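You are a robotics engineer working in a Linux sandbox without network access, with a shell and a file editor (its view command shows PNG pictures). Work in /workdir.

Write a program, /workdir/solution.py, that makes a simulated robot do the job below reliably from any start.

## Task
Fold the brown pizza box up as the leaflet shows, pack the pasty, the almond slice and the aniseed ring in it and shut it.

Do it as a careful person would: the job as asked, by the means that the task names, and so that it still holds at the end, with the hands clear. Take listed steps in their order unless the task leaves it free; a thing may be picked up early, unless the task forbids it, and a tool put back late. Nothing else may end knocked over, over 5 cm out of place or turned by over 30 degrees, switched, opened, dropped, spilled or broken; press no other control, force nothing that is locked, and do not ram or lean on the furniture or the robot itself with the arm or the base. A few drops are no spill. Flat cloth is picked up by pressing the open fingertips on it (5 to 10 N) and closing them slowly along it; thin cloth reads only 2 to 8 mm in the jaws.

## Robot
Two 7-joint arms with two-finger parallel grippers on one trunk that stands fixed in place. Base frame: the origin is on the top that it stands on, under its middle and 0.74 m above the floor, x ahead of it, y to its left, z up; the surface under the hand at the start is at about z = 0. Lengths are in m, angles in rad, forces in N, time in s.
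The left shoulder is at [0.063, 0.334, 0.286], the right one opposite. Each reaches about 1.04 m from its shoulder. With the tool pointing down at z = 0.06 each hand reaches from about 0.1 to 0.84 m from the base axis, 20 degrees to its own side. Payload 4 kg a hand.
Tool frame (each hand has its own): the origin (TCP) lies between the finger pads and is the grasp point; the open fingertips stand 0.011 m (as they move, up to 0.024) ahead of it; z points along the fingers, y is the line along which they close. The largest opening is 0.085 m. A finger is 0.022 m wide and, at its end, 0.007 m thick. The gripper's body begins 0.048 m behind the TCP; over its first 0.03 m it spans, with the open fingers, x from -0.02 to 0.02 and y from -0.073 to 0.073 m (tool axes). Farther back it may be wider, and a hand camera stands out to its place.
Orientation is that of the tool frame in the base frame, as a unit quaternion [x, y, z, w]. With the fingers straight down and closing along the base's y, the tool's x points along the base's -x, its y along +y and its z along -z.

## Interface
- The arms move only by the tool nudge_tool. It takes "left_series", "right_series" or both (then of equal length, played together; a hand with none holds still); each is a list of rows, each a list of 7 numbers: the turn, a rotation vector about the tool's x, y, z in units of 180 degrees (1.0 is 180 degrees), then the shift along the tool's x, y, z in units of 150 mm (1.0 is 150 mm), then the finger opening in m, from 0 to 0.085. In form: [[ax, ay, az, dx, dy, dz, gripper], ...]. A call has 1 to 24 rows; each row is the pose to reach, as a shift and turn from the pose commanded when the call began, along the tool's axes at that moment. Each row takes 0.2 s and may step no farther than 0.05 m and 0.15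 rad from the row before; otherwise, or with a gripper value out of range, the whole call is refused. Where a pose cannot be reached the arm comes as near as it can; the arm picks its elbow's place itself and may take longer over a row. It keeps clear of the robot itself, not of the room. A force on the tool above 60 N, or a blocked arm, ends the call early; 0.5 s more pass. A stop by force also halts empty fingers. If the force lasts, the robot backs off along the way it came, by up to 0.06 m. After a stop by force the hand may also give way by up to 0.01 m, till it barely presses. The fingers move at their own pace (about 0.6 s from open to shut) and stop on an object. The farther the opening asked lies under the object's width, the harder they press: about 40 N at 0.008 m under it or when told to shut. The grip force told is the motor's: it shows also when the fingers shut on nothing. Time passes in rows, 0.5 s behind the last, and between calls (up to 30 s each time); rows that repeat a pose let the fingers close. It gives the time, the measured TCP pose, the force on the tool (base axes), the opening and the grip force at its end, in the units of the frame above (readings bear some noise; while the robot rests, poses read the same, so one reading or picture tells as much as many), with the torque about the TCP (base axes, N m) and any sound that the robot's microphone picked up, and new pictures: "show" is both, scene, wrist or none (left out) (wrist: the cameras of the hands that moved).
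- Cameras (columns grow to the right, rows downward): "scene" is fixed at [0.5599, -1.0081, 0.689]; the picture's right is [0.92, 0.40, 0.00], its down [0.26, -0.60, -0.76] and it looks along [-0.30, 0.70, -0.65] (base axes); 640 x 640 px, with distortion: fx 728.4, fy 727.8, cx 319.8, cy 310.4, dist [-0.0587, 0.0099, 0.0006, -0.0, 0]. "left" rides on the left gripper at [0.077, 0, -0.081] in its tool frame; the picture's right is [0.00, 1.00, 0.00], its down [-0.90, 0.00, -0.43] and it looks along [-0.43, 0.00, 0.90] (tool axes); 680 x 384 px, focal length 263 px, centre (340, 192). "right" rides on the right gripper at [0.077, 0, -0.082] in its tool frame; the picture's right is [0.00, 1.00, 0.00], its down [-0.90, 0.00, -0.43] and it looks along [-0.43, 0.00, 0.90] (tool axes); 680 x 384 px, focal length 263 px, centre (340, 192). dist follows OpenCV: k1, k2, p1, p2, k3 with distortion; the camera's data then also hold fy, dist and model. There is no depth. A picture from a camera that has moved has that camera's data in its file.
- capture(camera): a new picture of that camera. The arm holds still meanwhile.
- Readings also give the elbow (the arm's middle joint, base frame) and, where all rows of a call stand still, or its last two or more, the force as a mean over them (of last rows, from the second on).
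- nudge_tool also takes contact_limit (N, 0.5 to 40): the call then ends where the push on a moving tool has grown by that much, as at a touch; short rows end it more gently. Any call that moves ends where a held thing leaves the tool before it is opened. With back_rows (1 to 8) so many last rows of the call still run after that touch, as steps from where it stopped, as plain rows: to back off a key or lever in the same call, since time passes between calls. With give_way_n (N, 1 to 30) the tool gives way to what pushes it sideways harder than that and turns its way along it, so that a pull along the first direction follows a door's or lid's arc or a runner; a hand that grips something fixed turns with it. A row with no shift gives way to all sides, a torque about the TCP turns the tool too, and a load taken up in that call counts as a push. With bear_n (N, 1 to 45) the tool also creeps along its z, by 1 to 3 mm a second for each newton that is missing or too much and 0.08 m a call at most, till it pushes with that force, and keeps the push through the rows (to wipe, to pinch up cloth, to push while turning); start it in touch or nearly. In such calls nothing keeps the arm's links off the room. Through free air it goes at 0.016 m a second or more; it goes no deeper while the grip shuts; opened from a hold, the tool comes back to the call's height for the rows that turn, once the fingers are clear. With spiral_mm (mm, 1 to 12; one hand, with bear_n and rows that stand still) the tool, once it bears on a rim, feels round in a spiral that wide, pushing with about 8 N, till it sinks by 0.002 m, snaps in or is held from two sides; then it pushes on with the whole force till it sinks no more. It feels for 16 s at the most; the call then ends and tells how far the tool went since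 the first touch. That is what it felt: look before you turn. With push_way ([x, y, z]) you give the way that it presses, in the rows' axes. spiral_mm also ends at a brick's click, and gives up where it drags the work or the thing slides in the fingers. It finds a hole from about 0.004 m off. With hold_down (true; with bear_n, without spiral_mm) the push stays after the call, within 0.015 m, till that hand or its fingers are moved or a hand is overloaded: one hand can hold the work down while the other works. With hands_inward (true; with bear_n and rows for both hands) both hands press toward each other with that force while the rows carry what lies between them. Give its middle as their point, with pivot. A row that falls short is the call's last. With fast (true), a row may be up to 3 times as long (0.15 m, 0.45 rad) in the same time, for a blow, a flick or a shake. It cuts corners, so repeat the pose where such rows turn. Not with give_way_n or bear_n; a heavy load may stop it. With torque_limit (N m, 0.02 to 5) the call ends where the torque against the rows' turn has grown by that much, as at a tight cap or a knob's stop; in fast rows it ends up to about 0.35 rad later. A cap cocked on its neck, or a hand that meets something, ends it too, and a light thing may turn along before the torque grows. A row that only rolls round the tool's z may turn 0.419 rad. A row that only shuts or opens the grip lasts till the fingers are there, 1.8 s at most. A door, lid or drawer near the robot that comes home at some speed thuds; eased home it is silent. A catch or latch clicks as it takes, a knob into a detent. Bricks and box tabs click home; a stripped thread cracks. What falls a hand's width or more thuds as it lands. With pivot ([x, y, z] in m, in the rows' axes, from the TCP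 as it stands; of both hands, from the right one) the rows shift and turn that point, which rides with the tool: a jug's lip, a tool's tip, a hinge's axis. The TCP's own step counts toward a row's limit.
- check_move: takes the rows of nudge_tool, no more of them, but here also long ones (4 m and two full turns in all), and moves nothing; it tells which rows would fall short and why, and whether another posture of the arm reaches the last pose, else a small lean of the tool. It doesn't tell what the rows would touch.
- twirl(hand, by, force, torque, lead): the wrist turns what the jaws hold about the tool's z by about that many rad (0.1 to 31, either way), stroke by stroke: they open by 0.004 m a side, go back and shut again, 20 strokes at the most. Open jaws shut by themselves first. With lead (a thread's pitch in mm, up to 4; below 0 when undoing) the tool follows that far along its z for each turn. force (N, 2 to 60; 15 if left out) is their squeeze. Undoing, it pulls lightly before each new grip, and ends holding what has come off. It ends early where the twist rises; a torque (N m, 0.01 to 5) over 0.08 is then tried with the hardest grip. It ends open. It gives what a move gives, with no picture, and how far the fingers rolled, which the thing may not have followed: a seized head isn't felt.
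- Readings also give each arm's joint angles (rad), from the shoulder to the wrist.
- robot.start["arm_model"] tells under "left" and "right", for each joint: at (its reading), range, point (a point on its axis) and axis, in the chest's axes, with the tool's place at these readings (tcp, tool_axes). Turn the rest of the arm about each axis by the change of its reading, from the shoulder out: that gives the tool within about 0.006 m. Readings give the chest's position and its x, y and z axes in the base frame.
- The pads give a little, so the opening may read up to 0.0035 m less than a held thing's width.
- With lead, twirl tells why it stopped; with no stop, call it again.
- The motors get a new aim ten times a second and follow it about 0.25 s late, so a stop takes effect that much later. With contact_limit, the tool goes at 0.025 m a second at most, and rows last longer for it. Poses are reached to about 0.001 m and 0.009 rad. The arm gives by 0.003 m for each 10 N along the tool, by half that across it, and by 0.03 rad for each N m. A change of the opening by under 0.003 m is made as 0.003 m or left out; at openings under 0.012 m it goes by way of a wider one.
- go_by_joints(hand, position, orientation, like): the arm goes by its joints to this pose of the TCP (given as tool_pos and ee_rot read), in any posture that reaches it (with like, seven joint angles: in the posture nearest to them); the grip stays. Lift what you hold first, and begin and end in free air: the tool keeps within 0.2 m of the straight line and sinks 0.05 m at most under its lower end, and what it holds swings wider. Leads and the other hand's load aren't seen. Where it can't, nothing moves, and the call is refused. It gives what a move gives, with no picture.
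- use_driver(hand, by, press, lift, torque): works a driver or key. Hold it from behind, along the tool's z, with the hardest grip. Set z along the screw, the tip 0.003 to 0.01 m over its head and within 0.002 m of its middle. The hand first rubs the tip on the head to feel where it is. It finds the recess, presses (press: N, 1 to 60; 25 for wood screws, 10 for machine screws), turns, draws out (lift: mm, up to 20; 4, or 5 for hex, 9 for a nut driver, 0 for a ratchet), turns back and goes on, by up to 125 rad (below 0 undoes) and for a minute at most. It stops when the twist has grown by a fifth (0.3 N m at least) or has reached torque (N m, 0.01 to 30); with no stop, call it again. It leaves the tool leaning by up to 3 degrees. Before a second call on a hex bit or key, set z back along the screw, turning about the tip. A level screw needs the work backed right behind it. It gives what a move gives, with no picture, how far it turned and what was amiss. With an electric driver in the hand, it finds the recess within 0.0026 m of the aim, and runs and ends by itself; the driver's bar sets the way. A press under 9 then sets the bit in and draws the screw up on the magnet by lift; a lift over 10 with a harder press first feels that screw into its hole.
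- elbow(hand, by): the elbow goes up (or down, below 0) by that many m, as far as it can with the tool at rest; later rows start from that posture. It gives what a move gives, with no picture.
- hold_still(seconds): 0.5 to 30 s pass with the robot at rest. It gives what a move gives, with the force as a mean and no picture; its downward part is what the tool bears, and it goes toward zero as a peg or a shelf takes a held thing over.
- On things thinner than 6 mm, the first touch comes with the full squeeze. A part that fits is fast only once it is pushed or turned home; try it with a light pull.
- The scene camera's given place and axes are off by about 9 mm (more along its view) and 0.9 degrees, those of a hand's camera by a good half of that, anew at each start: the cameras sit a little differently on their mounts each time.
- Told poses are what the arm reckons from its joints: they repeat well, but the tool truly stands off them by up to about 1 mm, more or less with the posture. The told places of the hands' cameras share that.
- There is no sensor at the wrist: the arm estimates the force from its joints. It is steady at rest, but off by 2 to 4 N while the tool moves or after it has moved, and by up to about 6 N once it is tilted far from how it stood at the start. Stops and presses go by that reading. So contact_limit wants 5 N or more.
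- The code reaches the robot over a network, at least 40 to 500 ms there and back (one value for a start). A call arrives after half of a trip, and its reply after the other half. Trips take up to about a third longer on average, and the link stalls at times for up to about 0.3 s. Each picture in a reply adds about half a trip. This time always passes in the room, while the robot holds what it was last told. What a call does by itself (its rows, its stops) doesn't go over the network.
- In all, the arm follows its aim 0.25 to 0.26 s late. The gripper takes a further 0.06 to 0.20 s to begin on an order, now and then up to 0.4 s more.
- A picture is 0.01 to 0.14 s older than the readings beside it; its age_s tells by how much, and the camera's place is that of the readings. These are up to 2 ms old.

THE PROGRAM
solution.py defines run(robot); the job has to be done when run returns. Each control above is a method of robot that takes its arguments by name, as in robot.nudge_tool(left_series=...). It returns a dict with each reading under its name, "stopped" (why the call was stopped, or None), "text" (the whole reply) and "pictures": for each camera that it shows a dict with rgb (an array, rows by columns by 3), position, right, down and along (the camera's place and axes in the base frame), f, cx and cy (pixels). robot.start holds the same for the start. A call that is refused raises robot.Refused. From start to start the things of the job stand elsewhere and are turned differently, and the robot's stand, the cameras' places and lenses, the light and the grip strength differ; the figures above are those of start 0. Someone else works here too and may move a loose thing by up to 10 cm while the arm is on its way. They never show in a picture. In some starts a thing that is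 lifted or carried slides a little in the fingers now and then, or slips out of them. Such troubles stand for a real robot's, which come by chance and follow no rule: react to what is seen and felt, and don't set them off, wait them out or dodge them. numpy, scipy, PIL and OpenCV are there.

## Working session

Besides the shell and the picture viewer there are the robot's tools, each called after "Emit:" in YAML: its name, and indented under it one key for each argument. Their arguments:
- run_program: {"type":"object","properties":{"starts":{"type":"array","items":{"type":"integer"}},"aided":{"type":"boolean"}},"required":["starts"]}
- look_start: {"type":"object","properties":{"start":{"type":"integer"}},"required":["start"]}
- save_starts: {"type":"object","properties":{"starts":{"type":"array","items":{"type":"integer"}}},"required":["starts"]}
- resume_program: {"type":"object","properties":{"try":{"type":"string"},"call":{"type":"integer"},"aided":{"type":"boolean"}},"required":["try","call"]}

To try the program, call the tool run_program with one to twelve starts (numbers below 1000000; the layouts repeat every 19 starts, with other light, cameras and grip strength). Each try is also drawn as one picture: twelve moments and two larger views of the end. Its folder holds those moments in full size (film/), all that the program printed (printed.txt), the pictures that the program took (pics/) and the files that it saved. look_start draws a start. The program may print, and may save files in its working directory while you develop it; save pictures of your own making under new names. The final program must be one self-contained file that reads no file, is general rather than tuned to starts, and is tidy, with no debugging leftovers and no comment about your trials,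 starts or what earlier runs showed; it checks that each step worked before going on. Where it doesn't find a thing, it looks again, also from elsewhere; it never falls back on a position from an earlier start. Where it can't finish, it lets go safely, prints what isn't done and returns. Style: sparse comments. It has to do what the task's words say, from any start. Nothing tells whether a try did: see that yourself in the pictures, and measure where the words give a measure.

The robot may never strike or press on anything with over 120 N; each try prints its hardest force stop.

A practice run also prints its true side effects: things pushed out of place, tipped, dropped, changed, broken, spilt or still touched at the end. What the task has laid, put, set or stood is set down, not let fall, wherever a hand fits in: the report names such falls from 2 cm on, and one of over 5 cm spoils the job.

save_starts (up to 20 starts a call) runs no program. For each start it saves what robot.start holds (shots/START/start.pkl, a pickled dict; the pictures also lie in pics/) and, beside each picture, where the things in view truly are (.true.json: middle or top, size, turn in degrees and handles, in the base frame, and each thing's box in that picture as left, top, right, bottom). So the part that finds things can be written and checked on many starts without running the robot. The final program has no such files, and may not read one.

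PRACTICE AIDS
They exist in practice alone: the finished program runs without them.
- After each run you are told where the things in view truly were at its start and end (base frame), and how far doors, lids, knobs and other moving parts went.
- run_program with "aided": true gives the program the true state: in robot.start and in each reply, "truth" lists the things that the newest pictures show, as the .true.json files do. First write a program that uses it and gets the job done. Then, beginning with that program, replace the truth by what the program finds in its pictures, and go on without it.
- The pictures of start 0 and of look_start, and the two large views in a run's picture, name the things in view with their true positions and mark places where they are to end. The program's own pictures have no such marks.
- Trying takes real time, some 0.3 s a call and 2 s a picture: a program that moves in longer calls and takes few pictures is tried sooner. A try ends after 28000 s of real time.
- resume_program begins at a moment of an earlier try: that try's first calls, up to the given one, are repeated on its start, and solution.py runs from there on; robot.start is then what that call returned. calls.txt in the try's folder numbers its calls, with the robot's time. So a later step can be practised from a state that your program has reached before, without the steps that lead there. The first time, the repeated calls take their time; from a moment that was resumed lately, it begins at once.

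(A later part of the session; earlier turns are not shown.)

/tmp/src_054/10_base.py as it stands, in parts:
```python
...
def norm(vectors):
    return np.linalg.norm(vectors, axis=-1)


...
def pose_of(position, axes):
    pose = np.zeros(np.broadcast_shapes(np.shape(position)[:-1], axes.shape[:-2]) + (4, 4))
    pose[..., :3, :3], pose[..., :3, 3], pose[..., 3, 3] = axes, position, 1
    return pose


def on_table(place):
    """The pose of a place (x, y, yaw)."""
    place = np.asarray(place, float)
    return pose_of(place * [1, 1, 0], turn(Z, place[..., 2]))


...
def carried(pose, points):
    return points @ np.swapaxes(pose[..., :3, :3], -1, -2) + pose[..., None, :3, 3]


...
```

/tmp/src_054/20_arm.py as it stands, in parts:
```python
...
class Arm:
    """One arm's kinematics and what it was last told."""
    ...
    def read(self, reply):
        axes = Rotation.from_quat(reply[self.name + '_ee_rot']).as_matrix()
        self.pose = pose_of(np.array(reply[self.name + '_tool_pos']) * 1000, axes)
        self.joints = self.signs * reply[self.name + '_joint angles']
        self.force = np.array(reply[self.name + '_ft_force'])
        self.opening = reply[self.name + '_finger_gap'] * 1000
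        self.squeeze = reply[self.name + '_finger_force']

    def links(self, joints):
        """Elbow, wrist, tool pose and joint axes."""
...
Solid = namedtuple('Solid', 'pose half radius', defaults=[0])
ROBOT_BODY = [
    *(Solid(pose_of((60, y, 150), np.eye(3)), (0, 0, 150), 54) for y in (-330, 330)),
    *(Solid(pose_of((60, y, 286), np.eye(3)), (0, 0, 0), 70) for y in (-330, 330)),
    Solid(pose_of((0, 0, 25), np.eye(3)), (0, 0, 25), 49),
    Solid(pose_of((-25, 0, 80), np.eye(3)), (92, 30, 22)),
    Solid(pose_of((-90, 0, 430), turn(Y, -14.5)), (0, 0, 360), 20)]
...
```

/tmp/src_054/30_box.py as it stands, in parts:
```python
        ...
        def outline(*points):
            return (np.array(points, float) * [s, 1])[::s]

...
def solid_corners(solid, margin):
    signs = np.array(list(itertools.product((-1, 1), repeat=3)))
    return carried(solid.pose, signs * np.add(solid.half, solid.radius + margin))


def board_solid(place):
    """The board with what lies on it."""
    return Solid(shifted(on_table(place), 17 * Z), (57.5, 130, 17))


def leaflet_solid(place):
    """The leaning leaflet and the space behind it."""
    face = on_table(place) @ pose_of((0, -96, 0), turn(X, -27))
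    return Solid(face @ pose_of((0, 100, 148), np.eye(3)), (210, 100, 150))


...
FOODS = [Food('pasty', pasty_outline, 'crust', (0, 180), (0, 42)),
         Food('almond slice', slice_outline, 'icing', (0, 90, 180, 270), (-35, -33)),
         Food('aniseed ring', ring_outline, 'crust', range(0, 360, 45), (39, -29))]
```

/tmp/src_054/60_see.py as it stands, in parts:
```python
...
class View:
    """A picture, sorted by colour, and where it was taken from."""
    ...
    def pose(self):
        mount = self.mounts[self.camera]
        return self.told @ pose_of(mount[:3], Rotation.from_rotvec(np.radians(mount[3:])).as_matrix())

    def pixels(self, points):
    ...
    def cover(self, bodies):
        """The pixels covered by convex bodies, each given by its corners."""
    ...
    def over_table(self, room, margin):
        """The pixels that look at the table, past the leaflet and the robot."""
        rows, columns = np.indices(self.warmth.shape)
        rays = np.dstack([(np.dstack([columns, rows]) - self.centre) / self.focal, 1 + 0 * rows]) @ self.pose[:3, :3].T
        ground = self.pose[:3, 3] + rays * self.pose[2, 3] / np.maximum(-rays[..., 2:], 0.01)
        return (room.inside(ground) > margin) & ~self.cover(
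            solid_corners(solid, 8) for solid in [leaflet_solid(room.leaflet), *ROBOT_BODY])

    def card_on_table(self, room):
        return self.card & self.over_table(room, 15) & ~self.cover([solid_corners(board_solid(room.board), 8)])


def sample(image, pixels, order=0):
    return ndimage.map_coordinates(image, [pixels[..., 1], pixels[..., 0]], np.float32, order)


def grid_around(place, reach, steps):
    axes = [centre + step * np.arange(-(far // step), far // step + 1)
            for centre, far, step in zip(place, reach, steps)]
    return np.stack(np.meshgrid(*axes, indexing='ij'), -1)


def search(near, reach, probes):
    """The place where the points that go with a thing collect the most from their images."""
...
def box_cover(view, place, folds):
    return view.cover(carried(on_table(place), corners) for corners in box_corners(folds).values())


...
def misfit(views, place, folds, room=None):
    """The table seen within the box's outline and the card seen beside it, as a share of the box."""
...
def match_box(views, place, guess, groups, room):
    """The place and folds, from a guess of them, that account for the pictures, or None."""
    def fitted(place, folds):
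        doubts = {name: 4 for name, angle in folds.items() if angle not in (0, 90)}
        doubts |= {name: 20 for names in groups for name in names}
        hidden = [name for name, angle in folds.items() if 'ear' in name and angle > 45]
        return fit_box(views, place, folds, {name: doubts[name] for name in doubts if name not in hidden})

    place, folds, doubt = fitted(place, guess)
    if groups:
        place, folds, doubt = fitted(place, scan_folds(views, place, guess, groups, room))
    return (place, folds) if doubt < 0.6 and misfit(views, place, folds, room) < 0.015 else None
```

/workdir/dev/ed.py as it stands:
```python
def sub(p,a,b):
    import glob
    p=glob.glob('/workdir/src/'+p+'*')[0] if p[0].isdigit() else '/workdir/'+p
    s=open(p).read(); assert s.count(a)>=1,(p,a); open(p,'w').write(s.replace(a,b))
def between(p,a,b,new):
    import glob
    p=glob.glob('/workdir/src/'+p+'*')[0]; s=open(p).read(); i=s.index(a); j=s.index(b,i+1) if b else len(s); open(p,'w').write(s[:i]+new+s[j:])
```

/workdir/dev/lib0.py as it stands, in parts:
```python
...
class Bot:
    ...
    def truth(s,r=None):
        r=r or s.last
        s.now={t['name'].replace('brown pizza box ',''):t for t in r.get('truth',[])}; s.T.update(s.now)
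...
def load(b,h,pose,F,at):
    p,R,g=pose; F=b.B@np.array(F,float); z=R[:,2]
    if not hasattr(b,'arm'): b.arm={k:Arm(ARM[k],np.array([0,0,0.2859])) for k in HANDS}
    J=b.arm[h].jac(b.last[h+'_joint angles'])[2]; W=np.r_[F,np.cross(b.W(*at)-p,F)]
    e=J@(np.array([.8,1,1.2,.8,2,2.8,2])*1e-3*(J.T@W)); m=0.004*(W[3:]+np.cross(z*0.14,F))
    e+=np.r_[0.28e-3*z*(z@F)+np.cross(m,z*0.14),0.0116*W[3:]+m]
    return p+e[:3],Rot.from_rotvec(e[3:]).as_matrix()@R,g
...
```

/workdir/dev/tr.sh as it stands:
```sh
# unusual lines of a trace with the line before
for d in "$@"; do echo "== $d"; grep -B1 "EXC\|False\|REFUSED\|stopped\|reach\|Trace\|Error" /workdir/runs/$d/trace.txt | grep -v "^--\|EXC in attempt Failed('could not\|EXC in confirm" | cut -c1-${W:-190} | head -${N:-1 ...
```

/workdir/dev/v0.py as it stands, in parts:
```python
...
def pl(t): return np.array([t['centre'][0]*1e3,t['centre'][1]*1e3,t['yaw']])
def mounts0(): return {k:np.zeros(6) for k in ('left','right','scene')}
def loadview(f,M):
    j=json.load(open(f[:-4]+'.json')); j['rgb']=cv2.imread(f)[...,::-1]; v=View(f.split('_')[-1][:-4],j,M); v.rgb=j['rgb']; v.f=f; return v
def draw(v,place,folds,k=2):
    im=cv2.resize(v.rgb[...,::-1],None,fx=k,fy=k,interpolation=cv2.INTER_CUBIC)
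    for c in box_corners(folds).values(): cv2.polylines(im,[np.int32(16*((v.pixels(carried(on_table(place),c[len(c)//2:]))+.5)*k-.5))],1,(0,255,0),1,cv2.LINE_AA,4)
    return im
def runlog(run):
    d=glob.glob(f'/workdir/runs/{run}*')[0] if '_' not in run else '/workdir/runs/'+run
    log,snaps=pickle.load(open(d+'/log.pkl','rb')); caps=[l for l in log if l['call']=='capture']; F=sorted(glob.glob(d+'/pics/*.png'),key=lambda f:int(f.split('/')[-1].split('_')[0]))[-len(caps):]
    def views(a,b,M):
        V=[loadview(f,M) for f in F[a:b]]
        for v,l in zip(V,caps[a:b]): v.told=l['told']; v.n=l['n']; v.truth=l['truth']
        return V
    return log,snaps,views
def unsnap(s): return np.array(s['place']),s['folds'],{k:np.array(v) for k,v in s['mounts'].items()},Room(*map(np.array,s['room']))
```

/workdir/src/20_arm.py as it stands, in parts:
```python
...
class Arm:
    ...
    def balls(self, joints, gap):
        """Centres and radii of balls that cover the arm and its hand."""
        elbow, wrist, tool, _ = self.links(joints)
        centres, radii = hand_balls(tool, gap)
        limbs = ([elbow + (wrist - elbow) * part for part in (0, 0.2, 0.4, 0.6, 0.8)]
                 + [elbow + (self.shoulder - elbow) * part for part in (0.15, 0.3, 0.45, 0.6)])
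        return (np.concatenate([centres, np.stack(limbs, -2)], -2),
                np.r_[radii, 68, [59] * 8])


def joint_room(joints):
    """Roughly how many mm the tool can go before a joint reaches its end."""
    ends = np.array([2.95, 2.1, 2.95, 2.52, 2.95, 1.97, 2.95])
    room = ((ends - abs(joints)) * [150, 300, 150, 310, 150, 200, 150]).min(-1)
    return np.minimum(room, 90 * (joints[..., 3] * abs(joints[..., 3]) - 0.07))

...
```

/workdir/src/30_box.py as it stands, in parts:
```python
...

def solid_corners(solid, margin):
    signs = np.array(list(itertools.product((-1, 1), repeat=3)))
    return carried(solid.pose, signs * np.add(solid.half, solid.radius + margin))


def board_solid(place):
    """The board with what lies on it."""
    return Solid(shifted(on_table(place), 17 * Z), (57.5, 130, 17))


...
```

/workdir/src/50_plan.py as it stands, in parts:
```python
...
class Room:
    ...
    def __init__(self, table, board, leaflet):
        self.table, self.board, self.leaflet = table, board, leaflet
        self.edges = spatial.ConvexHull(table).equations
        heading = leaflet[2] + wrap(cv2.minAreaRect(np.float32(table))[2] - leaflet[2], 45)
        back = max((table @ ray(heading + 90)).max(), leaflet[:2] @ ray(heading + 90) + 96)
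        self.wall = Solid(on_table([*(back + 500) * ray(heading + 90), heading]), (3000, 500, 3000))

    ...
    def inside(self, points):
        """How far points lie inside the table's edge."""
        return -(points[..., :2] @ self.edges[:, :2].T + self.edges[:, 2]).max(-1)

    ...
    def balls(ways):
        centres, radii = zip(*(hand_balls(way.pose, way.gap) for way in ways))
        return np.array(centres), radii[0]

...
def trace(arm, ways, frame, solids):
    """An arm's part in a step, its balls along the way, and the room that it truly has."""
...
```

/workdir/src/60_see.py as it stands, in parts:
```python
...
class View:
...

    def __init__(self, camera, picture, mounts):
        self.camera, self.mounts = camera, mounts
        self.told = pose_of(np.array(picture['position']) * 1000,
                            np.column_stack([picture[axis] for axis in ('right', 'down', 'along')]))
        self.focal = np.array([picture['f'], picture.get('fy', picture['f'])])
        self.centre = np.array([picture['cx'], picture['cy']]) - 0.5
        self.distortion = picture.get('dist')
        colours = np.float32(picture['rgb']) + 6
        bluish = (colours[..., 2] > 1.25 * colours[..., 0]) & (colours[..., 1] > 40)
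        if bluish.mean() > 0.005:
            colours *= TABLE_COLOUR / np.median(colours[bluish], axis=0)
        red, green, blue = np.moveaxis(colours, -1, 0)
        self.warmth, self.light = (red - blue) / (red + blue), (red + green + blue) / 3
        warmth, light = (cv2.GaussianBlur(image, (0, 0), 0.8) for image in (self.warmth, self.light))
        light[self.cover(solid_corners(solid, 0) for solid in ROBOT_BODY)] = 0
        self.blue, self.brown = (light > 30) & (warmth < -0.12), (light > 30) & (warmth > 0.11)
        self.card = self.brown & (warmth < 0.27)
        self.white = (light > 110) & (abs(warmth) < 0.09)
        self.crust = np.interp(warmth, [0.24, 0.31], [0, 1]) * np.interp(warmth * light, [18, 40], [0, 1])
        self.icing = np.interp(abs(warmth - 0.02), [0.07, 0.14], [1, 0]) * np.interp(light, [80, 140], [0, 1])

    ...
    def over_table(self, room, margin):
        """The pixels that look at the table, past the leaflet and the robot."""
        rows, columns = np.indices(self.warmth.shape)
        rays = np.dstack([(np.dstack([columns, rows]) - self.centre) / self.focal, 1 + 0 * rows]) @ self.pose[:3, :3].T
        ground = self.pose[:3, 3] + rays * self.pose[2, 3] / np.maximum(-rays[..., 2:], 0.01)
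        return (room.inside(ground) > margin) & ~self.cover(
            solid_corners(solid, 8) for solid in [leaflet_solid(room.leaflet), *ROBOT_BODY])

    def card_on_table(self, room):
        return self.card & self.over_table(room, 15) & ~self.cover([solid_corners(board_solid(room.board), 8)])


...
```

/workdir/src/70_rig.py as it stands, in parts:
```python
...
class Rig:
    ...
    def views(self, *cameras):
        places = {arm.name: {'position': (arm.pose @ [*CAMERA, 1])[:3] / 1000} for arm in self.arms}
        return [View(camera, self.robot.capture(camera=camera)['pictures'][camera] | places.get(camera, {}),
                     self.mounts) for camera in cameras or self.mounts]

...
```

```bash
cd /workdir; N=16 W=170 sh dev/tr.sh 054_start2 054_start5 054_start6 054_start7 054_start8 054_start11 054_start12 054_start13 054_start16; for d in runs/054*; do echo $d $(stat -c %y $d/trace.txt | cut -c12-16) $(grep -c SLIDE $d/trace.txt) $(grep grip $d/trace.txt | awk '{print $NF}'); done
```

```text
== 054_start2
#438 894s   look right 290
#440 898s   EXC in pack Failed('a pastry is not in sight')
== 054_start5
#93 221s   look right 400
#97 234s   EXC in measure Failed('the box is not in sight')
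#97 234s   EXC in attempt Failed('the box is not in sight')
#401 846s   look right 290 alm[ 544. -554.  -30.]e[ 0.8 -0.2] ani[ 501. -627. -174.]e[ 1.5 -0.4] alm[ 554. -526.  -30.]e[ 3.1 -2.1]
#407 857s   EXC in carry Failed('the almond slice has moved')
#457 962s   look right 290 ani[ 396. -322.  101.]e[-1.2 -0.5]
#460 965s     False [ 349.9 -335.6   53.9] err[ 0.4 -0.1 -0.5] bw=47 lid=29 rw=53 lw=54(52)
#466 978s     pre [ 349.9 -336.2   54. ] err[ 0.5 -0.7 -0.3] bw=45(47) lid=31(28) flap=102(94) rw=52 lw=56(52)
#471 986s     False [ 353.  -339.1   52.6] err[ 0.1 -0.7 -0.6] bw=86 lid=61(64) flap=101(94) rw=81(87) lw=156(87)
#475 991s     pre [ 353.1 -339.3   52.7] err[ 0.2 -0.9 -0.5] bw=87 lid=61(64) rw=81(87) lw=159(87)
#475 991s     False [ 353.1 -339.3   52.7] err[ 0.2 -0.9 -0.5] bw=87 lid=61(64) rw=81(87) lw=159(87)
#489 1046s   look right 400
#493 1085s   EXC in measure Failed('the box is not in sight')
#493 1085s   EXC in attempt Failed('the box is not in sight')
#497 1116s     pre [ 344.4 -344.5   59.6] err[ 1.8 -0.1 -0. ] bw=41(43) lid=31(29) flap=78(94) rw=35 lw=37(41)
#497 1116s     False [ 344.4 -344.5   59.6] err[ 1.8 -0.1 -0. ] bw=41(43) lid=31(29) flap=78(94) rw=35 lw=37(41)
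== 054_start6
#169 346s STEP roll in the front wall r:at[   0. -178.] tilt12@-90 cam0 l:at[13. 43.] tilt38@60 cam-120
#181 364s   ! stopped in row 6 (right hand): the held thing left the tool; the commanded pose is now the measured one g9.2 g9.2
#401 779s   look right 290 ani[ 449. -611.  188.]e[-0.   1.6]
#407 800s   EXC in carry Failed('the aniseed ring has moved')
#412 802s   look right 290 ani[ 496. -591. -116.]e[-0.8  0.2]
#420 822s   EXC in carry Failed('the aniseed ring has moved')
#425 825s   look right 290 ani[ 498. -590.  -18.]e[0.8 1.2]
#433 837s   EXC in carry Failed('the aniseed ring has moved')
#438 840s   look right 290 ani[ 498. -589. -170.]e[0.6 2. ] ani[ 498. -591.  142.]e[0.6 0.1]
#457 882s   ! stopped in row 5 (right hand): the held thing left the tool; the commanded pose is now the measured one
#464 893s   look right 290 ani[ 325. -522. -170.]e[-0.9  0.9]
#467 896s     False [ 289.8 -488.7   -6.3] err[-0.5  0.3 -0.3] bw=52(47) lid=21(26) rw=53(52) lw=54(51)
== 054_start7
#459 1116s   look right 290 ani[ 374. -441.  164.]e[-1.2 -0.6]
#462 1120s     False [ 374.3 -390.   666.5] err[-2.2 -1.2  0.1] bw=42(45) lid=33(29) rw=49 lw=50
#473 1146s   look left 400
#477 1164s   EXC in measure Failed('the box is not in sight')
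#477 1164s   EXC in attempt Failed('the box is not in sight')
#481 1186s     pre [ 375.2 -389.5  666.3] err[-1.3 -0.7 -0.1] bw=43(45) lid=31(29) rw=50 lw=49
#481 1186s     False [ 375.2 -389.5  666.3] err[-1.3 -0.7 -0.1] bw=43(45) lid=31(29) rw=50 lw=49
#492 1213s   look left 400
#496 1230s   EXC in measure Failed('the box is not in sight')
#496 1230s   EXC in attempt Failed('the box is not in sight')
#500 1252s     pre [ 375.1 -389.3  666.3] err[-1.3 -0.5 -0.1] bw=44(45) lid=31(29) rw=50 lw=49
#500 1252s     False [ 375.1 -389.3  666.3] err[-1.3 -0.5 -0.1] bw=44(45) lid=31(29) rw=50 lw=49
#525 1320s   look left 400
#529 1337s   EXC in measure Failed('the box is not in sight')
#529 1337s   EXC in attempt Failed('the box is not in sight')
#536 1369s   look right 400
== 054_start8
#264 524s   look left 400
#268 539s   EXC in measure Failed('the box is not in sight')
#268 539s   EXC in attempt Failed('the box is not in sight')
#389 802s   look right 290 alm[ 446. -561.  134.]e[-0.8 -0.6] ani[ 508. -502.  166.]e[-0.8 -0.3] alm[ 448. -562.  -47.]e[ 1.4 -2.3]
#404 836s   ! stopped in row 5 (right hand): the held thing left the tool; the commanded pose is now the measured one
#406 839s   ! stopped in row 5 (right hand): the held thing left the tool; the commanded pose is now the measured one
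#407 841s   ! stopped in row 1 (right hand): the held thing left the tool; the commanded pose is now the measured one
#437 907s   look right 290 ani[ 574. -315.  176.]e[0.2 0.4]
#440 910s     False [ 535.6 -343.9   75. ] err[-0.9 -0.1  0.1] bw=48 lid=26 rw=52 lw=47(49)
== 054_start11
#403 882s    grip 35.9 4.5
#405 885s   ! stopped in row 5 (right hand): the held thing left the tool; the commanded pose is now the measured one
#405 885s   EXC in carry Failed('a pastry slipped from the fingers')
#435 938s   look right 290 ani[ 526. -520. -150.]e[-0.4 -1.5] ani[ 523. -522. -183.]e[-2.6 -4. ]
#448 967s   ! stopped in row 5 (right hand): the held thing left the tool; the commanded pose is now the measured one
#456 983s   look right 290 ani[ 300. -373.  114.]e[-1.3 -0.7]
#459 986s     False [ 251.1 -357.2   16.7] err[ 0.6 -0.5 -0.1] bw=50(47) lid=23(27) rw=53(51) lw=55(52)
== 054_start12
#376 821s   look right 290 ani[ 462. -703. -169.]e[-0.8 -0.4] ani[ 462. -704. -172.]e[-1.1 -0.7]
#390 860s   ! stopped in row 5 (right hand): the held thing left the tool; the commanded pose is now the measured one
#394 868s   ! stopped in row 5 (right hand): the held thing left the tool; the commanded pose is now the measured one
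#396 871s   ! stopped in row 5 (right hand): the held thing left the tool; the commanded pose is now the measured one
#402 883s   look right 290 ani[ 357. -350.  181.]e[-1.9  0.6]
#405 887s     False [ 313.  -335.5   17.8] err[-0.5 -0.5 -0.4] bw=47 lid=28(26) rw=56(52) lw=52
== 054_start13
#367 896s   look right 290 pas[ 527. -602.  -45.]e[ 0.1 -1.9] alm[ 584. -541.  -43.]e[ 0.2 -1.4] ani[ 643. -480. -181.]e[ 0.4 -0.9] pas[ 527. -601.  -44.]e[-0.4 -1.1]
#387 948s   ! stopped in row 5 (right hand): the held thing left the tool; the commanded pose is now the measured one
#440 1082s   look right 290 ani[ 398. -346. -168.]e[-1.5 -1.2]
#443 1086s     False [ 351.8 -356.4   49.3] err[-0.7  0.3  0.1] bw=47 lid=29(27) rw=49(52) lw=53
#449 1100s     pre [ 352.  -357.2   49.4] err[-0.4 -0.6  0.1] bw=48 lid=24(27) rw=51 lw=59(53)
#454 1110s     False [ 353.2 -355.5   47. ] err[-1.4  2.2 -0.3] bw=93 lid=55(62) flap=102(95) rw=86 lw=53(86)
#458 1117s     pre [ 353.  -355.6   47. ] err[-1.5  2.1 -0.3] bw=93 lid=55(62) flap=103(95) rw=86 lw=51(86)
#458 1117s     False [ 353.  -355.6   47. ] err[-1.5  2.1 -0.3] bw=93 lid=55(62) flap=103(95) rw=86 lw=51(86)
#463 1151s     pre [ 353.9 -356.2   46.9] err[-0.6  1.3 -0.3] bw=90(86) lid=52(62) rw=79(87) lw=50(86)
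#468 1162s     False [ 355.3 -377.4   41.7] err[-0.7  1.1 -0.8] bw=27(42) lid=38(25) rw=50(52) lw=105(58)
#472 1170s     pre [ 355.5 -377.5   41.8] err[-0.6  1.  -0.6] bw=28 lid=38 rw=51 lw=106
#472 1170s     False [ 355.5 -377.5   41.8] err[-0.6  1.  -0.6] bw=28 lid=38 rw=51 lw=106
== 054_start16
#177 412s STEP roll in the front wall r:at[   0. -178.] tilt16@-50 cam2 l:at[13. 43.] tilt20@60 cam60
#189 433s   ! stopped in row 15 (right hand): the held thing left the tool; the commanded pose is now the measured one g9.3 g9.3
#520 1265s   look right 290 ani[ 270. -310. -135.]e[-0.8 -0.9]
#523 1268s     False [ 219.8 -301.7   26.1] err[ 0.8 -1.7  0.1] bw=48(45) lid=28(29) rw=53(51) lw=52
runs/054_start10 19:15 3 4.7 4.2
runs/054_start11 19:13 4 3.1 4.5 2.8 3.3
runs/054_start12 19:10 3 3.9 3.2 3.1
runs/054_start13 19:21 8 2.8 2.8 2.8
runs/054_start16 19:25 10 3.8 3.1 3.1
runs/054_start17 19:00 2
runs/054_start2 19:10 3
runs/054_start5 19:26 5 2.8 2.9 3.5
runs/054_start6 19:12 5 3.4 4.1 3.6
runs/054_start7 19:24 8 3.5 3.2 3.3
runs/054_start8 19:12 5 2.9 4.3 2.8
runs/054_start9 19:14 4 3.6 3.3
```

```bash
cd /workdir; cat > dev/mr.py <<'E'
# re-run measures offline with all the pictures taken in them: mr.py RUN:N ... ; draws the two worst views of each
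exec(open('/workdir/dev/v0.py').read())
out=[]
_mf=misfit; LAST=[0]; _fb=fit_box
def fit_box(*a): LAST[0]=_fb(*a); return LAST[0]
for arg in sys.argv[1:]:
    run,n=arg.split(':')
    log,snaps,rv=runlog(run); i=[i for i,s in enumerate(snaps) if s['tag']=='measure' and s['n']<=int(n)][-1]; s=snaps[i]
    place0,folds0,M,room=unsnap(s); changed=[tuple(n) for n in s['names']]
    end=snaps[i+1]['pics']-(snaps[i+1].get('views') or 0) if i+1<len(snaps) else 10**6
    allv=rv(s['pics']-s['views'],end,M); folds0=(s.get("guesses") or [folds0])[0]
    for n in sorted({s['views'],len(allv)}):
        views=allv[:n]; ok=match_box(views,place0,folds0,changed,room); place,folds,doubt=LAST[0]
        print(arg,s['n'],n,bool(ok),place,f'doubt {doubt:.2f} misfit {misfit(views,place,folds):.3f} {misfit(views,place,folds,room):.3f}',[round(float(misfit([v],place,folds,room)),3) for v in views])
    print('   true',s['true'][0],{k:(round(folds[k]),round(t['now'])) for k,t in s['true'][1].items() if k in folds and abs(t['now']-folds[k])>3})
    for v in sorted(views,key=lambda v:-np.nan_to_num(misfit([v],place,folds,room),posinf=0)*v.brown[box_cover(v,place,folds)].sum())[:2]:
        im=draw(v,place,folds,1); c=box_cover(v,place,folds)
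        im[v.blue&ndimage.binary_erosion(c,iterations=4)]=(255,0,255); im[v.card_on_table(room)&~ndimage.binary_dilation(c,iterations=4)]=(0,0,255)
        if v.camera=='scene': im=cv2.getRectSubPix(im,(680,384),tuple(v.pixels(carried(on_table(place),np.array([[0,60,30.]])))[0]))
        out.append(cv2.resize(im,None,fx=.75,fy=.75,interpolation=cv2.INTER_AREA))
cv2.imwrite('/tmp/o.png',np.vstack([np.hstack(out[i:i+2]) for i in range(0,len(out),2)]))
E
OMP_NUM_THREADS=1 python dev/mr.py 054_start5:93 054_start8:264 054_start7:473 054_start7:536; sed -n 5,9p runs/054_start5/trace.txt | cut -c1-150; grep -A6 "lay the lid" runs/054_start8/trace.txt | cut -c1-150
```

```text
054_start5:93 89 3 False [ 316.53 -363.39   72.32] doubt 0.10 misfit 0.001 0.024 [0.001, 0.101, 0.0]
054_start5:93 89 5 False [ 317.65 -363.07   72.12] doubt 0.10 misfit 0.001 0.017 [0.001, 0.101, 0.0, 0.0, 0.0]
   true [ 317.   -362.5    72.48] {'left side': (96, 92)}
054_start8:264 260 3 False [ 476.09 -327.16   74.66] doubt 0.16 misfit 0.000 0.027 [0.031, 0.029, 0.0]
054_start8:264 260 5 False [ 476.42 -326.31   74.86] doubt 0.09 misfit 0.000 0.020 [0.031, 0.029, 0.0, 0.005, 0.0]
   true [ 475.46 -326.57   74.98] {}
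054_start7:473 469 3 False [ 376.22 -387.99  666.42] doubt 0.15 misfit 0.000 0.147 [0.288, 0.09, 0.0]
054_start7:473 469 5 False [ 376.08 -388.3   666.31] doubt 0.08 misfit 0.000 0.074 [0.288, 0.09, 0.0, 0.022, 0.005]
   true [ 376.45 -388.77  -53.59] {}
054_start7:536 533 3 False [ 270.06 -269.76  666.25] doubt 0.15 misfit 0.000 0.035 [0.064, 0.005, 0.0]
054_start7:536 533 5 False [ 270.43 -269.27  666.2 ] doubt 0.10 misfit 0.000 0.031 [0.064, 0.005, 0.0, 0.062, 0.0]
   true [ 271.02 -268.97  -53.91] {'rim': (90, 86), 'flap': (90, 94)}
#67 172s     True [ 318.6 -363.6   72.2] err[ 1.6 -1.1 -0.2] ls=95(92)
#67 172s STEP turn in the right back ear l:at[135. 121.] tilt0@-180 cam0 r:at[-25.   0.] tilt38@180 cam180 f1
#84 201s     True [ 318.  -363.1   72.3] err[ 1.  -0.6 -0.2] rbe=84
#84 201s STEP turn in the left back ear r:at[-135.  125.] tilt25@-135 cam177 l:at[25.  0.] tilt20@-0 cam0
#89 209s   look left 400
#238 470s STEP lay the lid back l:at[  0. 161.] tilt32@36 cam-9 r:at[ -0. -50.] tilt20@-90 cam-90
#244 480s     pre [ 476.  -326.5   74.9] err[ 0.5  0.  -0.1] bw=38 lid=37 rw=0 lw=0
#254 494s     True [ 475.8 -326.8   75. ] err[ 0.2 -0.3 -0. ] bw=2 lid=14
#254 494s STEP crease the right wing l:at[120. 228.] tilt5@-0 cam-90 r:at[-30. 195.] tilt38@-150 cam-60
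#260 511s   look right 400
#264 524s   look left 400
#268 539s   EXC in measure Failed('the box is not in sight')
```

View /tmp/o.png

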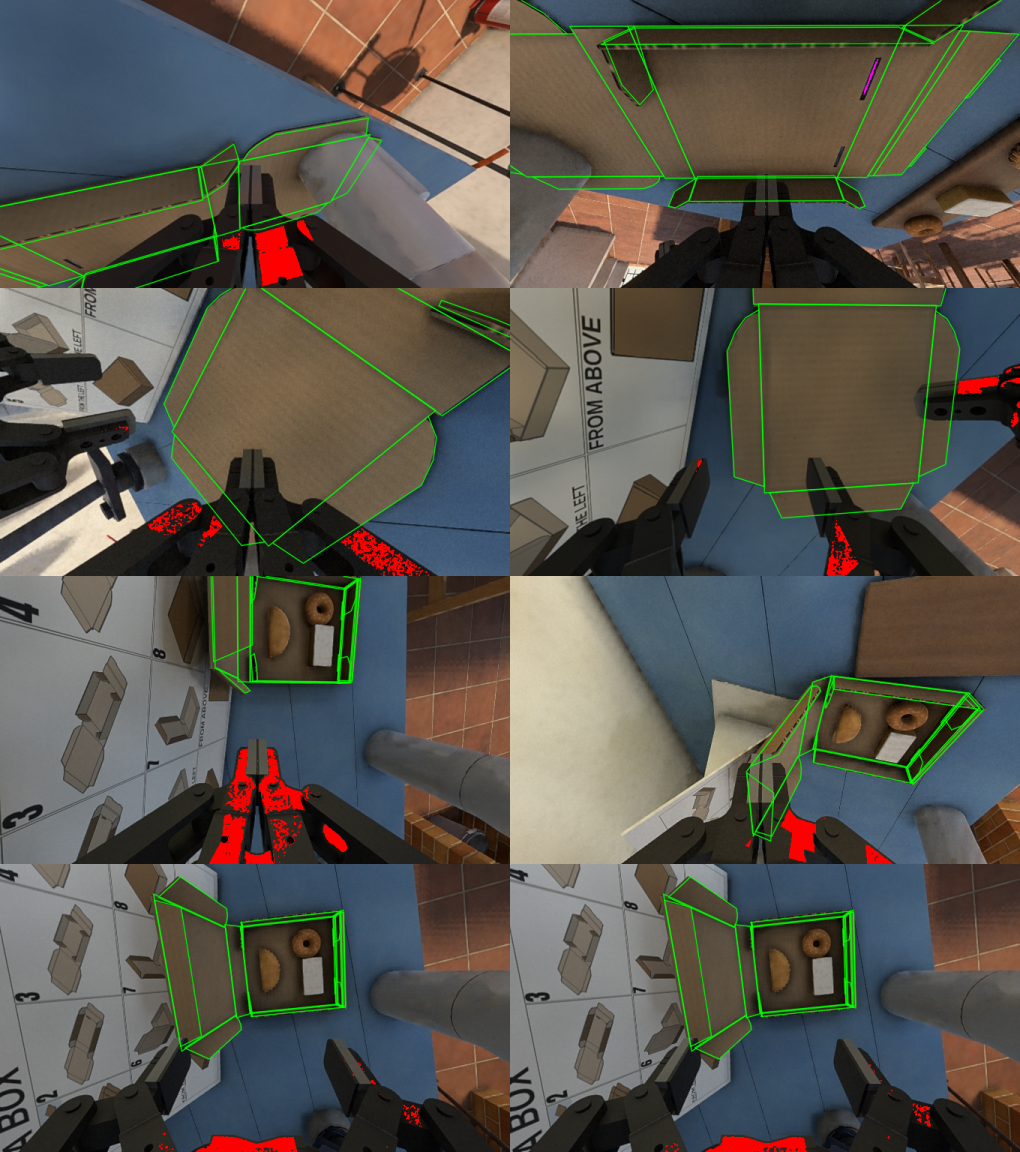

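```bash
cd /workdir; grep -h -A12 PACK runs/054_start2/trace.txt | cut -c1-200 | head -4; grep -B1 -m2 "ring has" runs/054_start9/trace.txt runs/054_start10/trace.txt | cut -c1-170; cat > /tmp/a.py <<'E'
exec(open('/workdir/dev/v0.py').read())
out=[]
for run,pat,k,food in (('054_start2','PACK',0,0),('054_start6','ring has',1,2),('054_start9','ring has',0,2),('054_start10','ring has',0,2)):
    log,snaps,rv=runlog(run); n=[int(l.split()[0][1:]) for l in open(f'/workdir/runs/{run}/trace.txt') if pat in l][k]
    caps=[l['n'] for l in log if l['call']=='capture']; i=np.searchsorted(caps,n+(pat=='PACK'))
    place,folds,M,room=unsnap([s for s in snaps if s['n']<=n][-1]); v=rv(i,i+1,M)[0]; f=FOODS[food]; t=pl(v.truth[f.name])
    image = (getattr(v, f.colour) - 0.5) * v.over_table(room, -25)
    probes = [(v, sign * image, f.outline(-sign * margin) + 12 * Z) for sign in (1, -1) for margin in (2, 7)]
    print(run,v.n,t,search((*t[:2], 0), (40, 40, 180), probes))
    im=v.rgb[...,::-1].copy(); g=cv2.cvtColor(np.uint8(255*(image+.5)),cv2.COLOR_GRAY2BGR)
    for p in v.pixels(carried(on_table(t),f.outline(0)+12*Z)): cv2.circle(g,np.int32(p.round()),1,(0,0,255))
    out.append(cv2.resize(np.hstack([im,g]),None,fx=.75,fy=.75,interpolation=cv2.INTER_AREA))
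cv2.imwrite('/tmp/o.png',np.vstack(out))
E
OMP_NUM_THREADS=1 python /tmp/a.py
```

```text
#341 703s PACK
#341 703s   look right 290 alm[ 625. -506.  -55.]e[ 0.5 -1.4] ani[ 556. -556. -163.]e[ 1.  -2.8]
#345 720s   look right 290
#347 725s   look right 290
runs/054_start9/trace.txt-#416 938s   look right 290 ani[ 361. -580.  195.]e[-0.5 -1.1]
runs/054_start9/trace.txt:#422 950s   EXC in carry Failed('the aniseed ring has moved')
--
runs/054_start9/trace.txt-#427 953s   look right 290 ani[ 362. -579. -177.]e[-0.1 -0.3]
runs/054_start9/trace.txt:#435 969s   EXC in carry Failed('the aniseed ring has moved')
--
runs/054_start10/trace.txt-#466 986s   look right 290 ani[ 207. -292. -188.]e[-1.1 -0.9]
runs/054_start10/trace.txt:#475 1009s   EXC in carry Failed('the aniseed ring has moved')
--
runs/054_start10/trace.txt-#480 1012s   look right 290 ani[ 207. -292.   50.]e[-0.6 -1.1]
runs/054_start10/trace.txt:#487 1034s   EXC in carry Failed('the aniseed ring has moved')
054_start2 345 [ 693. -457.  125.] (array([ 691.02, -459.22,  121.11]), np.float32(1.040561))
054_start6 420 [ 497. -591.  111.] (array([ 497.25, -589.77, -186.67]), np.float32(1.1996235))
054_start9 422 [ 362. -579.  148.] (array([ 358.3 , -582.21, -194.44]), np.float32(0.95742714))
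054_start10 475 [ 208. -291.   99.] (array([ 209.48, -290.01, -172.22]), np.float32(1.0202867))
```

View /tmp/o.png

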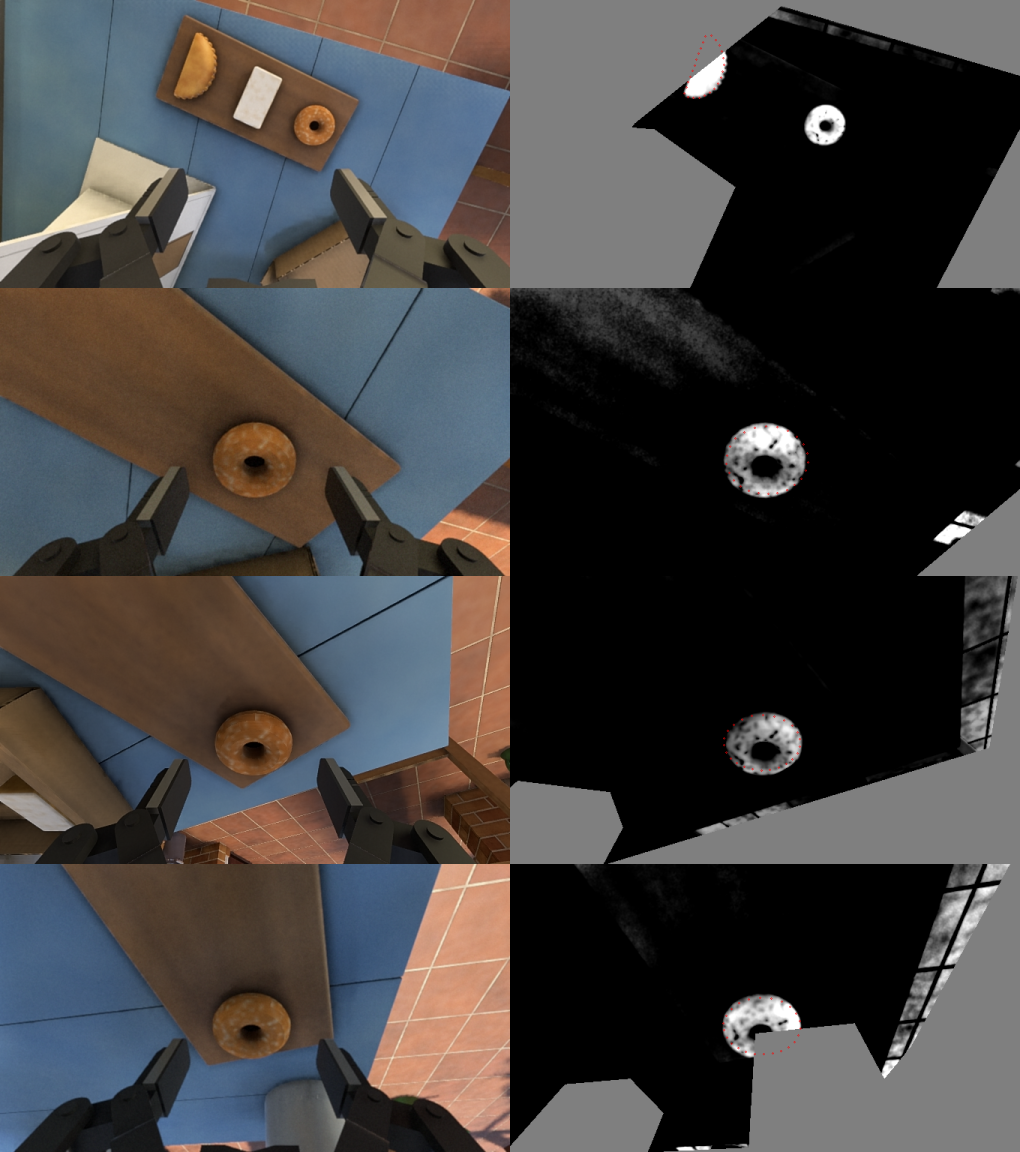

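```bash
cd /workdir; cat > /tmp/e.py <<'E'
exec(open('/workdir/dev/ed.py').read())
between('30','def solid_corners','def board_solid','''def solid_corners(solid, margin=0):
    ways = np.array([way for way in itertools.product((-1, 0, 1), repeat=3) if any(way)])
    corners = np.unique(ways[abs(ways).all(1)] * solid.half, axis=0)
    return carried(solid.pose, np.vstack(corners[:, None] + (solid.radius + margin) * ways / norm(ways)[:, None]))


''')
sub('60','def __init__(self, camera, picture, mounts):','def __init__(self, camera, picture, mounts, robot):')
sub('60','''        light[self.cover(solid_corners(solid, 0) for solid in ROBOT_BODY)] = 0
''','''        self.hidden = self.cover(map(solid_corners, robot))
        light[self.hidden] = 0
''')
sub('60','''        return (room.inside(ground) > margin) & ~self.cover(
            solid_corners(solid, 8) for solid in [leaflet_solid(room.leaflet), *ROBOT_BODY])
''','''        leaflet = self.cover([solid_corners(leaflet_solid(room.leaflet), 10)])
        return (room.inside(ground) > margin) & ~leaflet & ~self.hidden
''')
sub('70','''        return [View(camera, self.robot.capture(camera=camera)['pictures'][camera] | places.get(camera, {}),
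                     self.mounts) for camera in cameras or self.mounts]''','''        solids = ROBOT_BODY + [solid for arm in self.arms for solid in arm.solids]
        return [View(camera, self.robot.capture(camera=camera)['pictures'][camera] | places.get(camera, {}),
                     self.mounts, solids) for camera in cameras or self.mounts]''')
sub('20','''                np.r_[radii, 68, [59] * 8])
''','''                np.r_[radii, 68, [59] * 8])

    @property
    def solids(self):
        centres, radii = self.balls(self.joints, self.opening)
        centres = carried(self.pose @ np.linalg.inv(self.links(self.joints)[2]), centres)
        return [Solid(pose_of(centre, self.pose[:3, :3]), (0, 0, 0), radius) for centre, radius in zip(centres, radii)]
''')
sub('dev/v0.py',"def loadview(f,M):","def loadview(f,M,S=[]):")
sub('dev/v0.py',"j,M); v.rgb","j,M,ROBOT_BODY+S); v.rgb")
sub('dev/v0.py',"""        V=[loadview(f,M) for f in F[a:b]]
""","""        V=[]
        for f,c in zip(F[a:b],caps[a:b]):
            for l in [l for l in log[:c['n']] if 'left_joint angles' in l and l['n']<c['n']][-1:]:
                for arm in ARMS: arm.read(l)
            V.append(loadview(f,M,[s for arm in ARMS for s in arm.solids]))
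""")
sub('dev/v0.py',"def runlog","ARMS=[Arm(h,pickle.load(open('/workdir/shots/0/start.pkl','rb'))) for h in ('left','right')]\ndef runlog")
E
python /tmp/e.py; cat > /tmp/a.py <<'E'
exec(open('/workdir/dev/v0.py').read())
out=[]
for run,n in (('054_start8',259),('054_start7',467),('054_start7',531),('054_start7',469)):
    log,snaps,rv=runlog(run); caps=[l['n'] for l in log if l['call']=='capture']; i=np.searchsorted(caps,n)
    place,folds,M,room=unsnap([s for s in snaps if s['n']<=n][-1]); t=time.time(); v=rv(i,i+1,M)[0]; print(time.time()-t)
    im=v.rgb[...,::-1].copy(); im[v.hidden,1]=np.minimum(im[v.hidden,1],195)+60
    if v.camera=='scene': im=cv2.getRectSubPix(im,(680,384),(320,220))
    out.append(cv2.resize(im,None,fx=.75,fy=.75,interpolation=cv2.INTER_AREA))
cv2.imwrite('/tmp/o.png',np.vstack([np.hstack(out[i:i+2]) for i in range(0,len(out),2)]))
E
OMP_NUM_THREADS=1 python /tmp/a.py
```

```text
0.030287742614746094
0.029568195343017578
0.023855924606323242
0.0447087287902832
```

View /tmp/o.png

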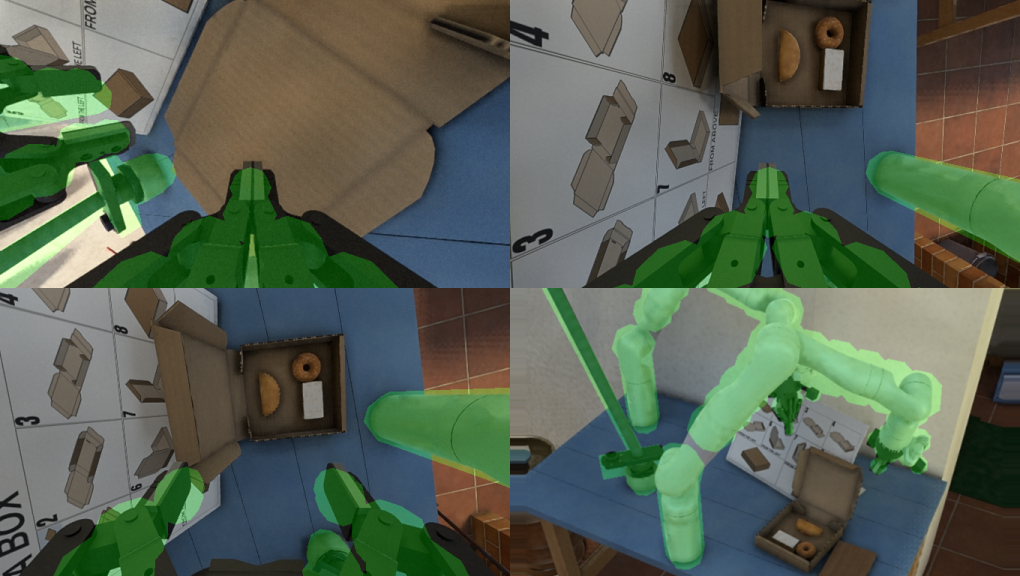

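```bash
cd /workdir; cat > /tmp/e.py <<'E'
exec(open('/workdir/dev/ed.py').read())
sub('30','def solid_corners(solid, margin=0)','def solid_corners(solid, margin=8)')
sub('60','solid_corners(leaflet_solid(room.leaflet), 10)','solid_corners(leaflet_solid(room.leaflet), 12)')
sub('60','solid_corners(board_solid(room.board), 8)','solid_corners(board_solid(room.board))')
E
python /tmp/e.py; cat > /tmp/a.py <<'E'
exec(open('/workdir/dev/v0.py').read())
for run in sorted(glob.glob('/workdir/runs/054*')):
    run=run.split('/')[-1]; log,snaps,rv=runlog(run); R=[]; L=[]
    for s,e in zip(snaps,snaps[1:]):
        if s['tag']!='measure': continue
        place,folds,M,room=unsnap(e); V=rv(s['pics']-s['views'],s['pics'],M); w=np.zeros(4); right=0
        for v in V:
            c=box_cover(v,place,folds); right+=v.brown[c].sum(); stray=v.card_on_table(room)&~ndimage.binary_dilation(c,iterations=4)
            w+=[v.blue[ndimage.binary_erosion(c,iterations=4)].sum()]+[(stray&(v.light>t)).sum() for t in (0,45,55)]; L.append(v.light[c&v.card][::50])
        R.append([s['n'],*w/right])
    R=np.array(R); print(run,[f"{R[:,k].max():.3f}@{R[R[:,k].argmax(),0]:.0f}/{(R[:,k]>.007).sum()}" for k in (1,2,3,4)],np.percentile(np.concatenate(L),[2,10,50]))
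E
OMP_NUM_THREADS=1 python /tmp/a.py; cat dev/sall.py
```

```text
054_start10 ['0.010@105/1', '0.000@33/0', '0.000@33/0', '0.000@33/0'] [39.13 57.74 96.5 ]
054_start11 ['0.003@103/0', '0.000@81/0', '0.000@32/0', '0.000@32/0'] [39.31 59.2  96.94]
054_start12 ['0.002@86/0', '0.001@45/0', '0.001@45/0', '0.001@45/0'] [ 45.51  66.68 101.52]
054_start13 ['0.004@32/0', '0.000@47/0', '0.000@47/0', '0.000@47/0'] [41.21 60.25 91.06]
054_start16 ['0.000@30/0', '0.000@30/0', '0.000@30/0', '0.000@30/0'] [41.18 57.06 87.73]
054_start17 ['0.003@78/0', '0.001@313/0', '0.001@313/0', '0.001@313/0'] [36.43 50.91 92.31]
054_start2 ['0.003@138/0', '0.001@32/0', '0.001@32/0', '0.001@32/0'] [41.85 59.58 96.12]
054_start5 ['0.025@485/1', '0.163@485/1', '0.162@485/1', '0.161@485/1'] [41.1  61.24 95.24]
054_start6 ['0.006@47/0', '0.000@274/0', '0.000@274/0', '0.000@274/0'] [39.58 56.68 89.81]
054_start7 ['0.005@112/0', '0.000@255/0', '0.000@255/0', '0.000@255/0'] [40.26 58.29 97.51]
054_start8 ['0.004@139/0', '0.000@32/0', '0.000@32/0', '0.000@32/0'] [40.51 57.31 90.45]
054_start9 ['0.004@45/0', '0.002@45/0', '0.002@45/0', '0.002@45/0'] [42.53 59.37 92.54]
# redo the survey fits of runs offline; per-camera misfit
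exec(open('/workdir/dev/v0.py').read())
np.set_printoptions(precision=1)
for run in sys.argv[1:]:
    log,snaps,rv=runlog(run); s=snaps[0]; place,folds,M0,room=unsnap(s); M=mounts0(); views=rv(0,s['pics'],M)[-11:]
    wrong,doubt,p=fit_blank(views[:-2],place); p,_,_=fit_box(views,p,folds,{},list(M),(8,4,3)); sc=[v for v in views if v.camera=='scene'][0]
    last=[x for x in snaps if x['tag']=='measured' and x['true'][0] is not None][-1]; lv=[v for v in rv(last['pics']-5,last['pics'],M) if v.camera=='scene'][-1]
    tf=last['folds']|{k:t['now'] for k,t in last['true'][1].items() if k in folds}
    print(run,wrap(p-s['true'][0]),M['scene'],M0['scene'],f"{misfit([sc],p,folds,room):.3f} {len(outline_marks(sc,p,folds,3))} | {misfit([lv],last['true'][0],tf,room):.3f} {len(outline_marks(lv,last['true'][0],tf,3))}",flush=True)
```

```bash
cd /workdir; sed -i 's/misfit(views, place, folds, room) < 0.015/misfit(views, place, folds, room) < 0.018/' src/60_see.py; cat > /tmp/a.py <<'E'
exec(open('/workdir/dev/v0.py').read())
np.set_printoptions(precision=0)
out=[]
for run in sorted(glob.glob('/workdir/runs/054*')):
    run=run.split('/')[-1]; log,snaps,rv=runlog(run); s=snaps[0]; place,folds,M,room=unsnap(s); views=rv(0,s['pics'],M)[-11:-2]
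    cells = grid_around(place * [1, 1, 0], (1200, 1200, 0), (6, 6, 1))[:, :, 0]
    v1 = sum(sample(1.0 * view.blue - view.brown, view.pixels(cells)) for view in views if view.camera != 'scene')
    v2 = sum(sample(1.0 * view.blue - view.brown, view.pixels(cells)) for view in views if view.camera == 'scene')
    im=np.uint8(np.dstack([v1>0,(v1+v2)>0,v2>0]))*200
    cv2.polylines(im,[np.int32((room.table-place[:2])[:,::-1]/6+200)],1,(0,0,255)); im=im[70:330,100:360].copy(); cv2.putText(im,run[9:],(3,15),0,.5,(255,255,255)); out.append(im)
    print(run,np.array(cv2.minAreaRect(np.float32(room.table))[1]),end=' ')
cv2.imwrite('/tmp/o.png',np.vstack([np.hstack(out[i:i+4]) for i in range(0,len(out),4)]))
E
OMP_NUM_THREADS=1 python /tmp/a.py
```

```text
054_start10 [1211.  690.] 054_start11 [ 689. 1191.] 054_start12 [ 689. 1184.] 054_start13 [ 690. 1189.] 054_start16 [ 696. 1203.] 054_start17 [1194.  696.] 054_start2 [ 692. 1188.] 054_start5 [ 693. 1187.] 054_start6 [ 695. 1188.] 054_start7 [ 691. 1187.] 054_start8 [ 687. 1192.] 054_start9 [ 687. 1188.] 
```

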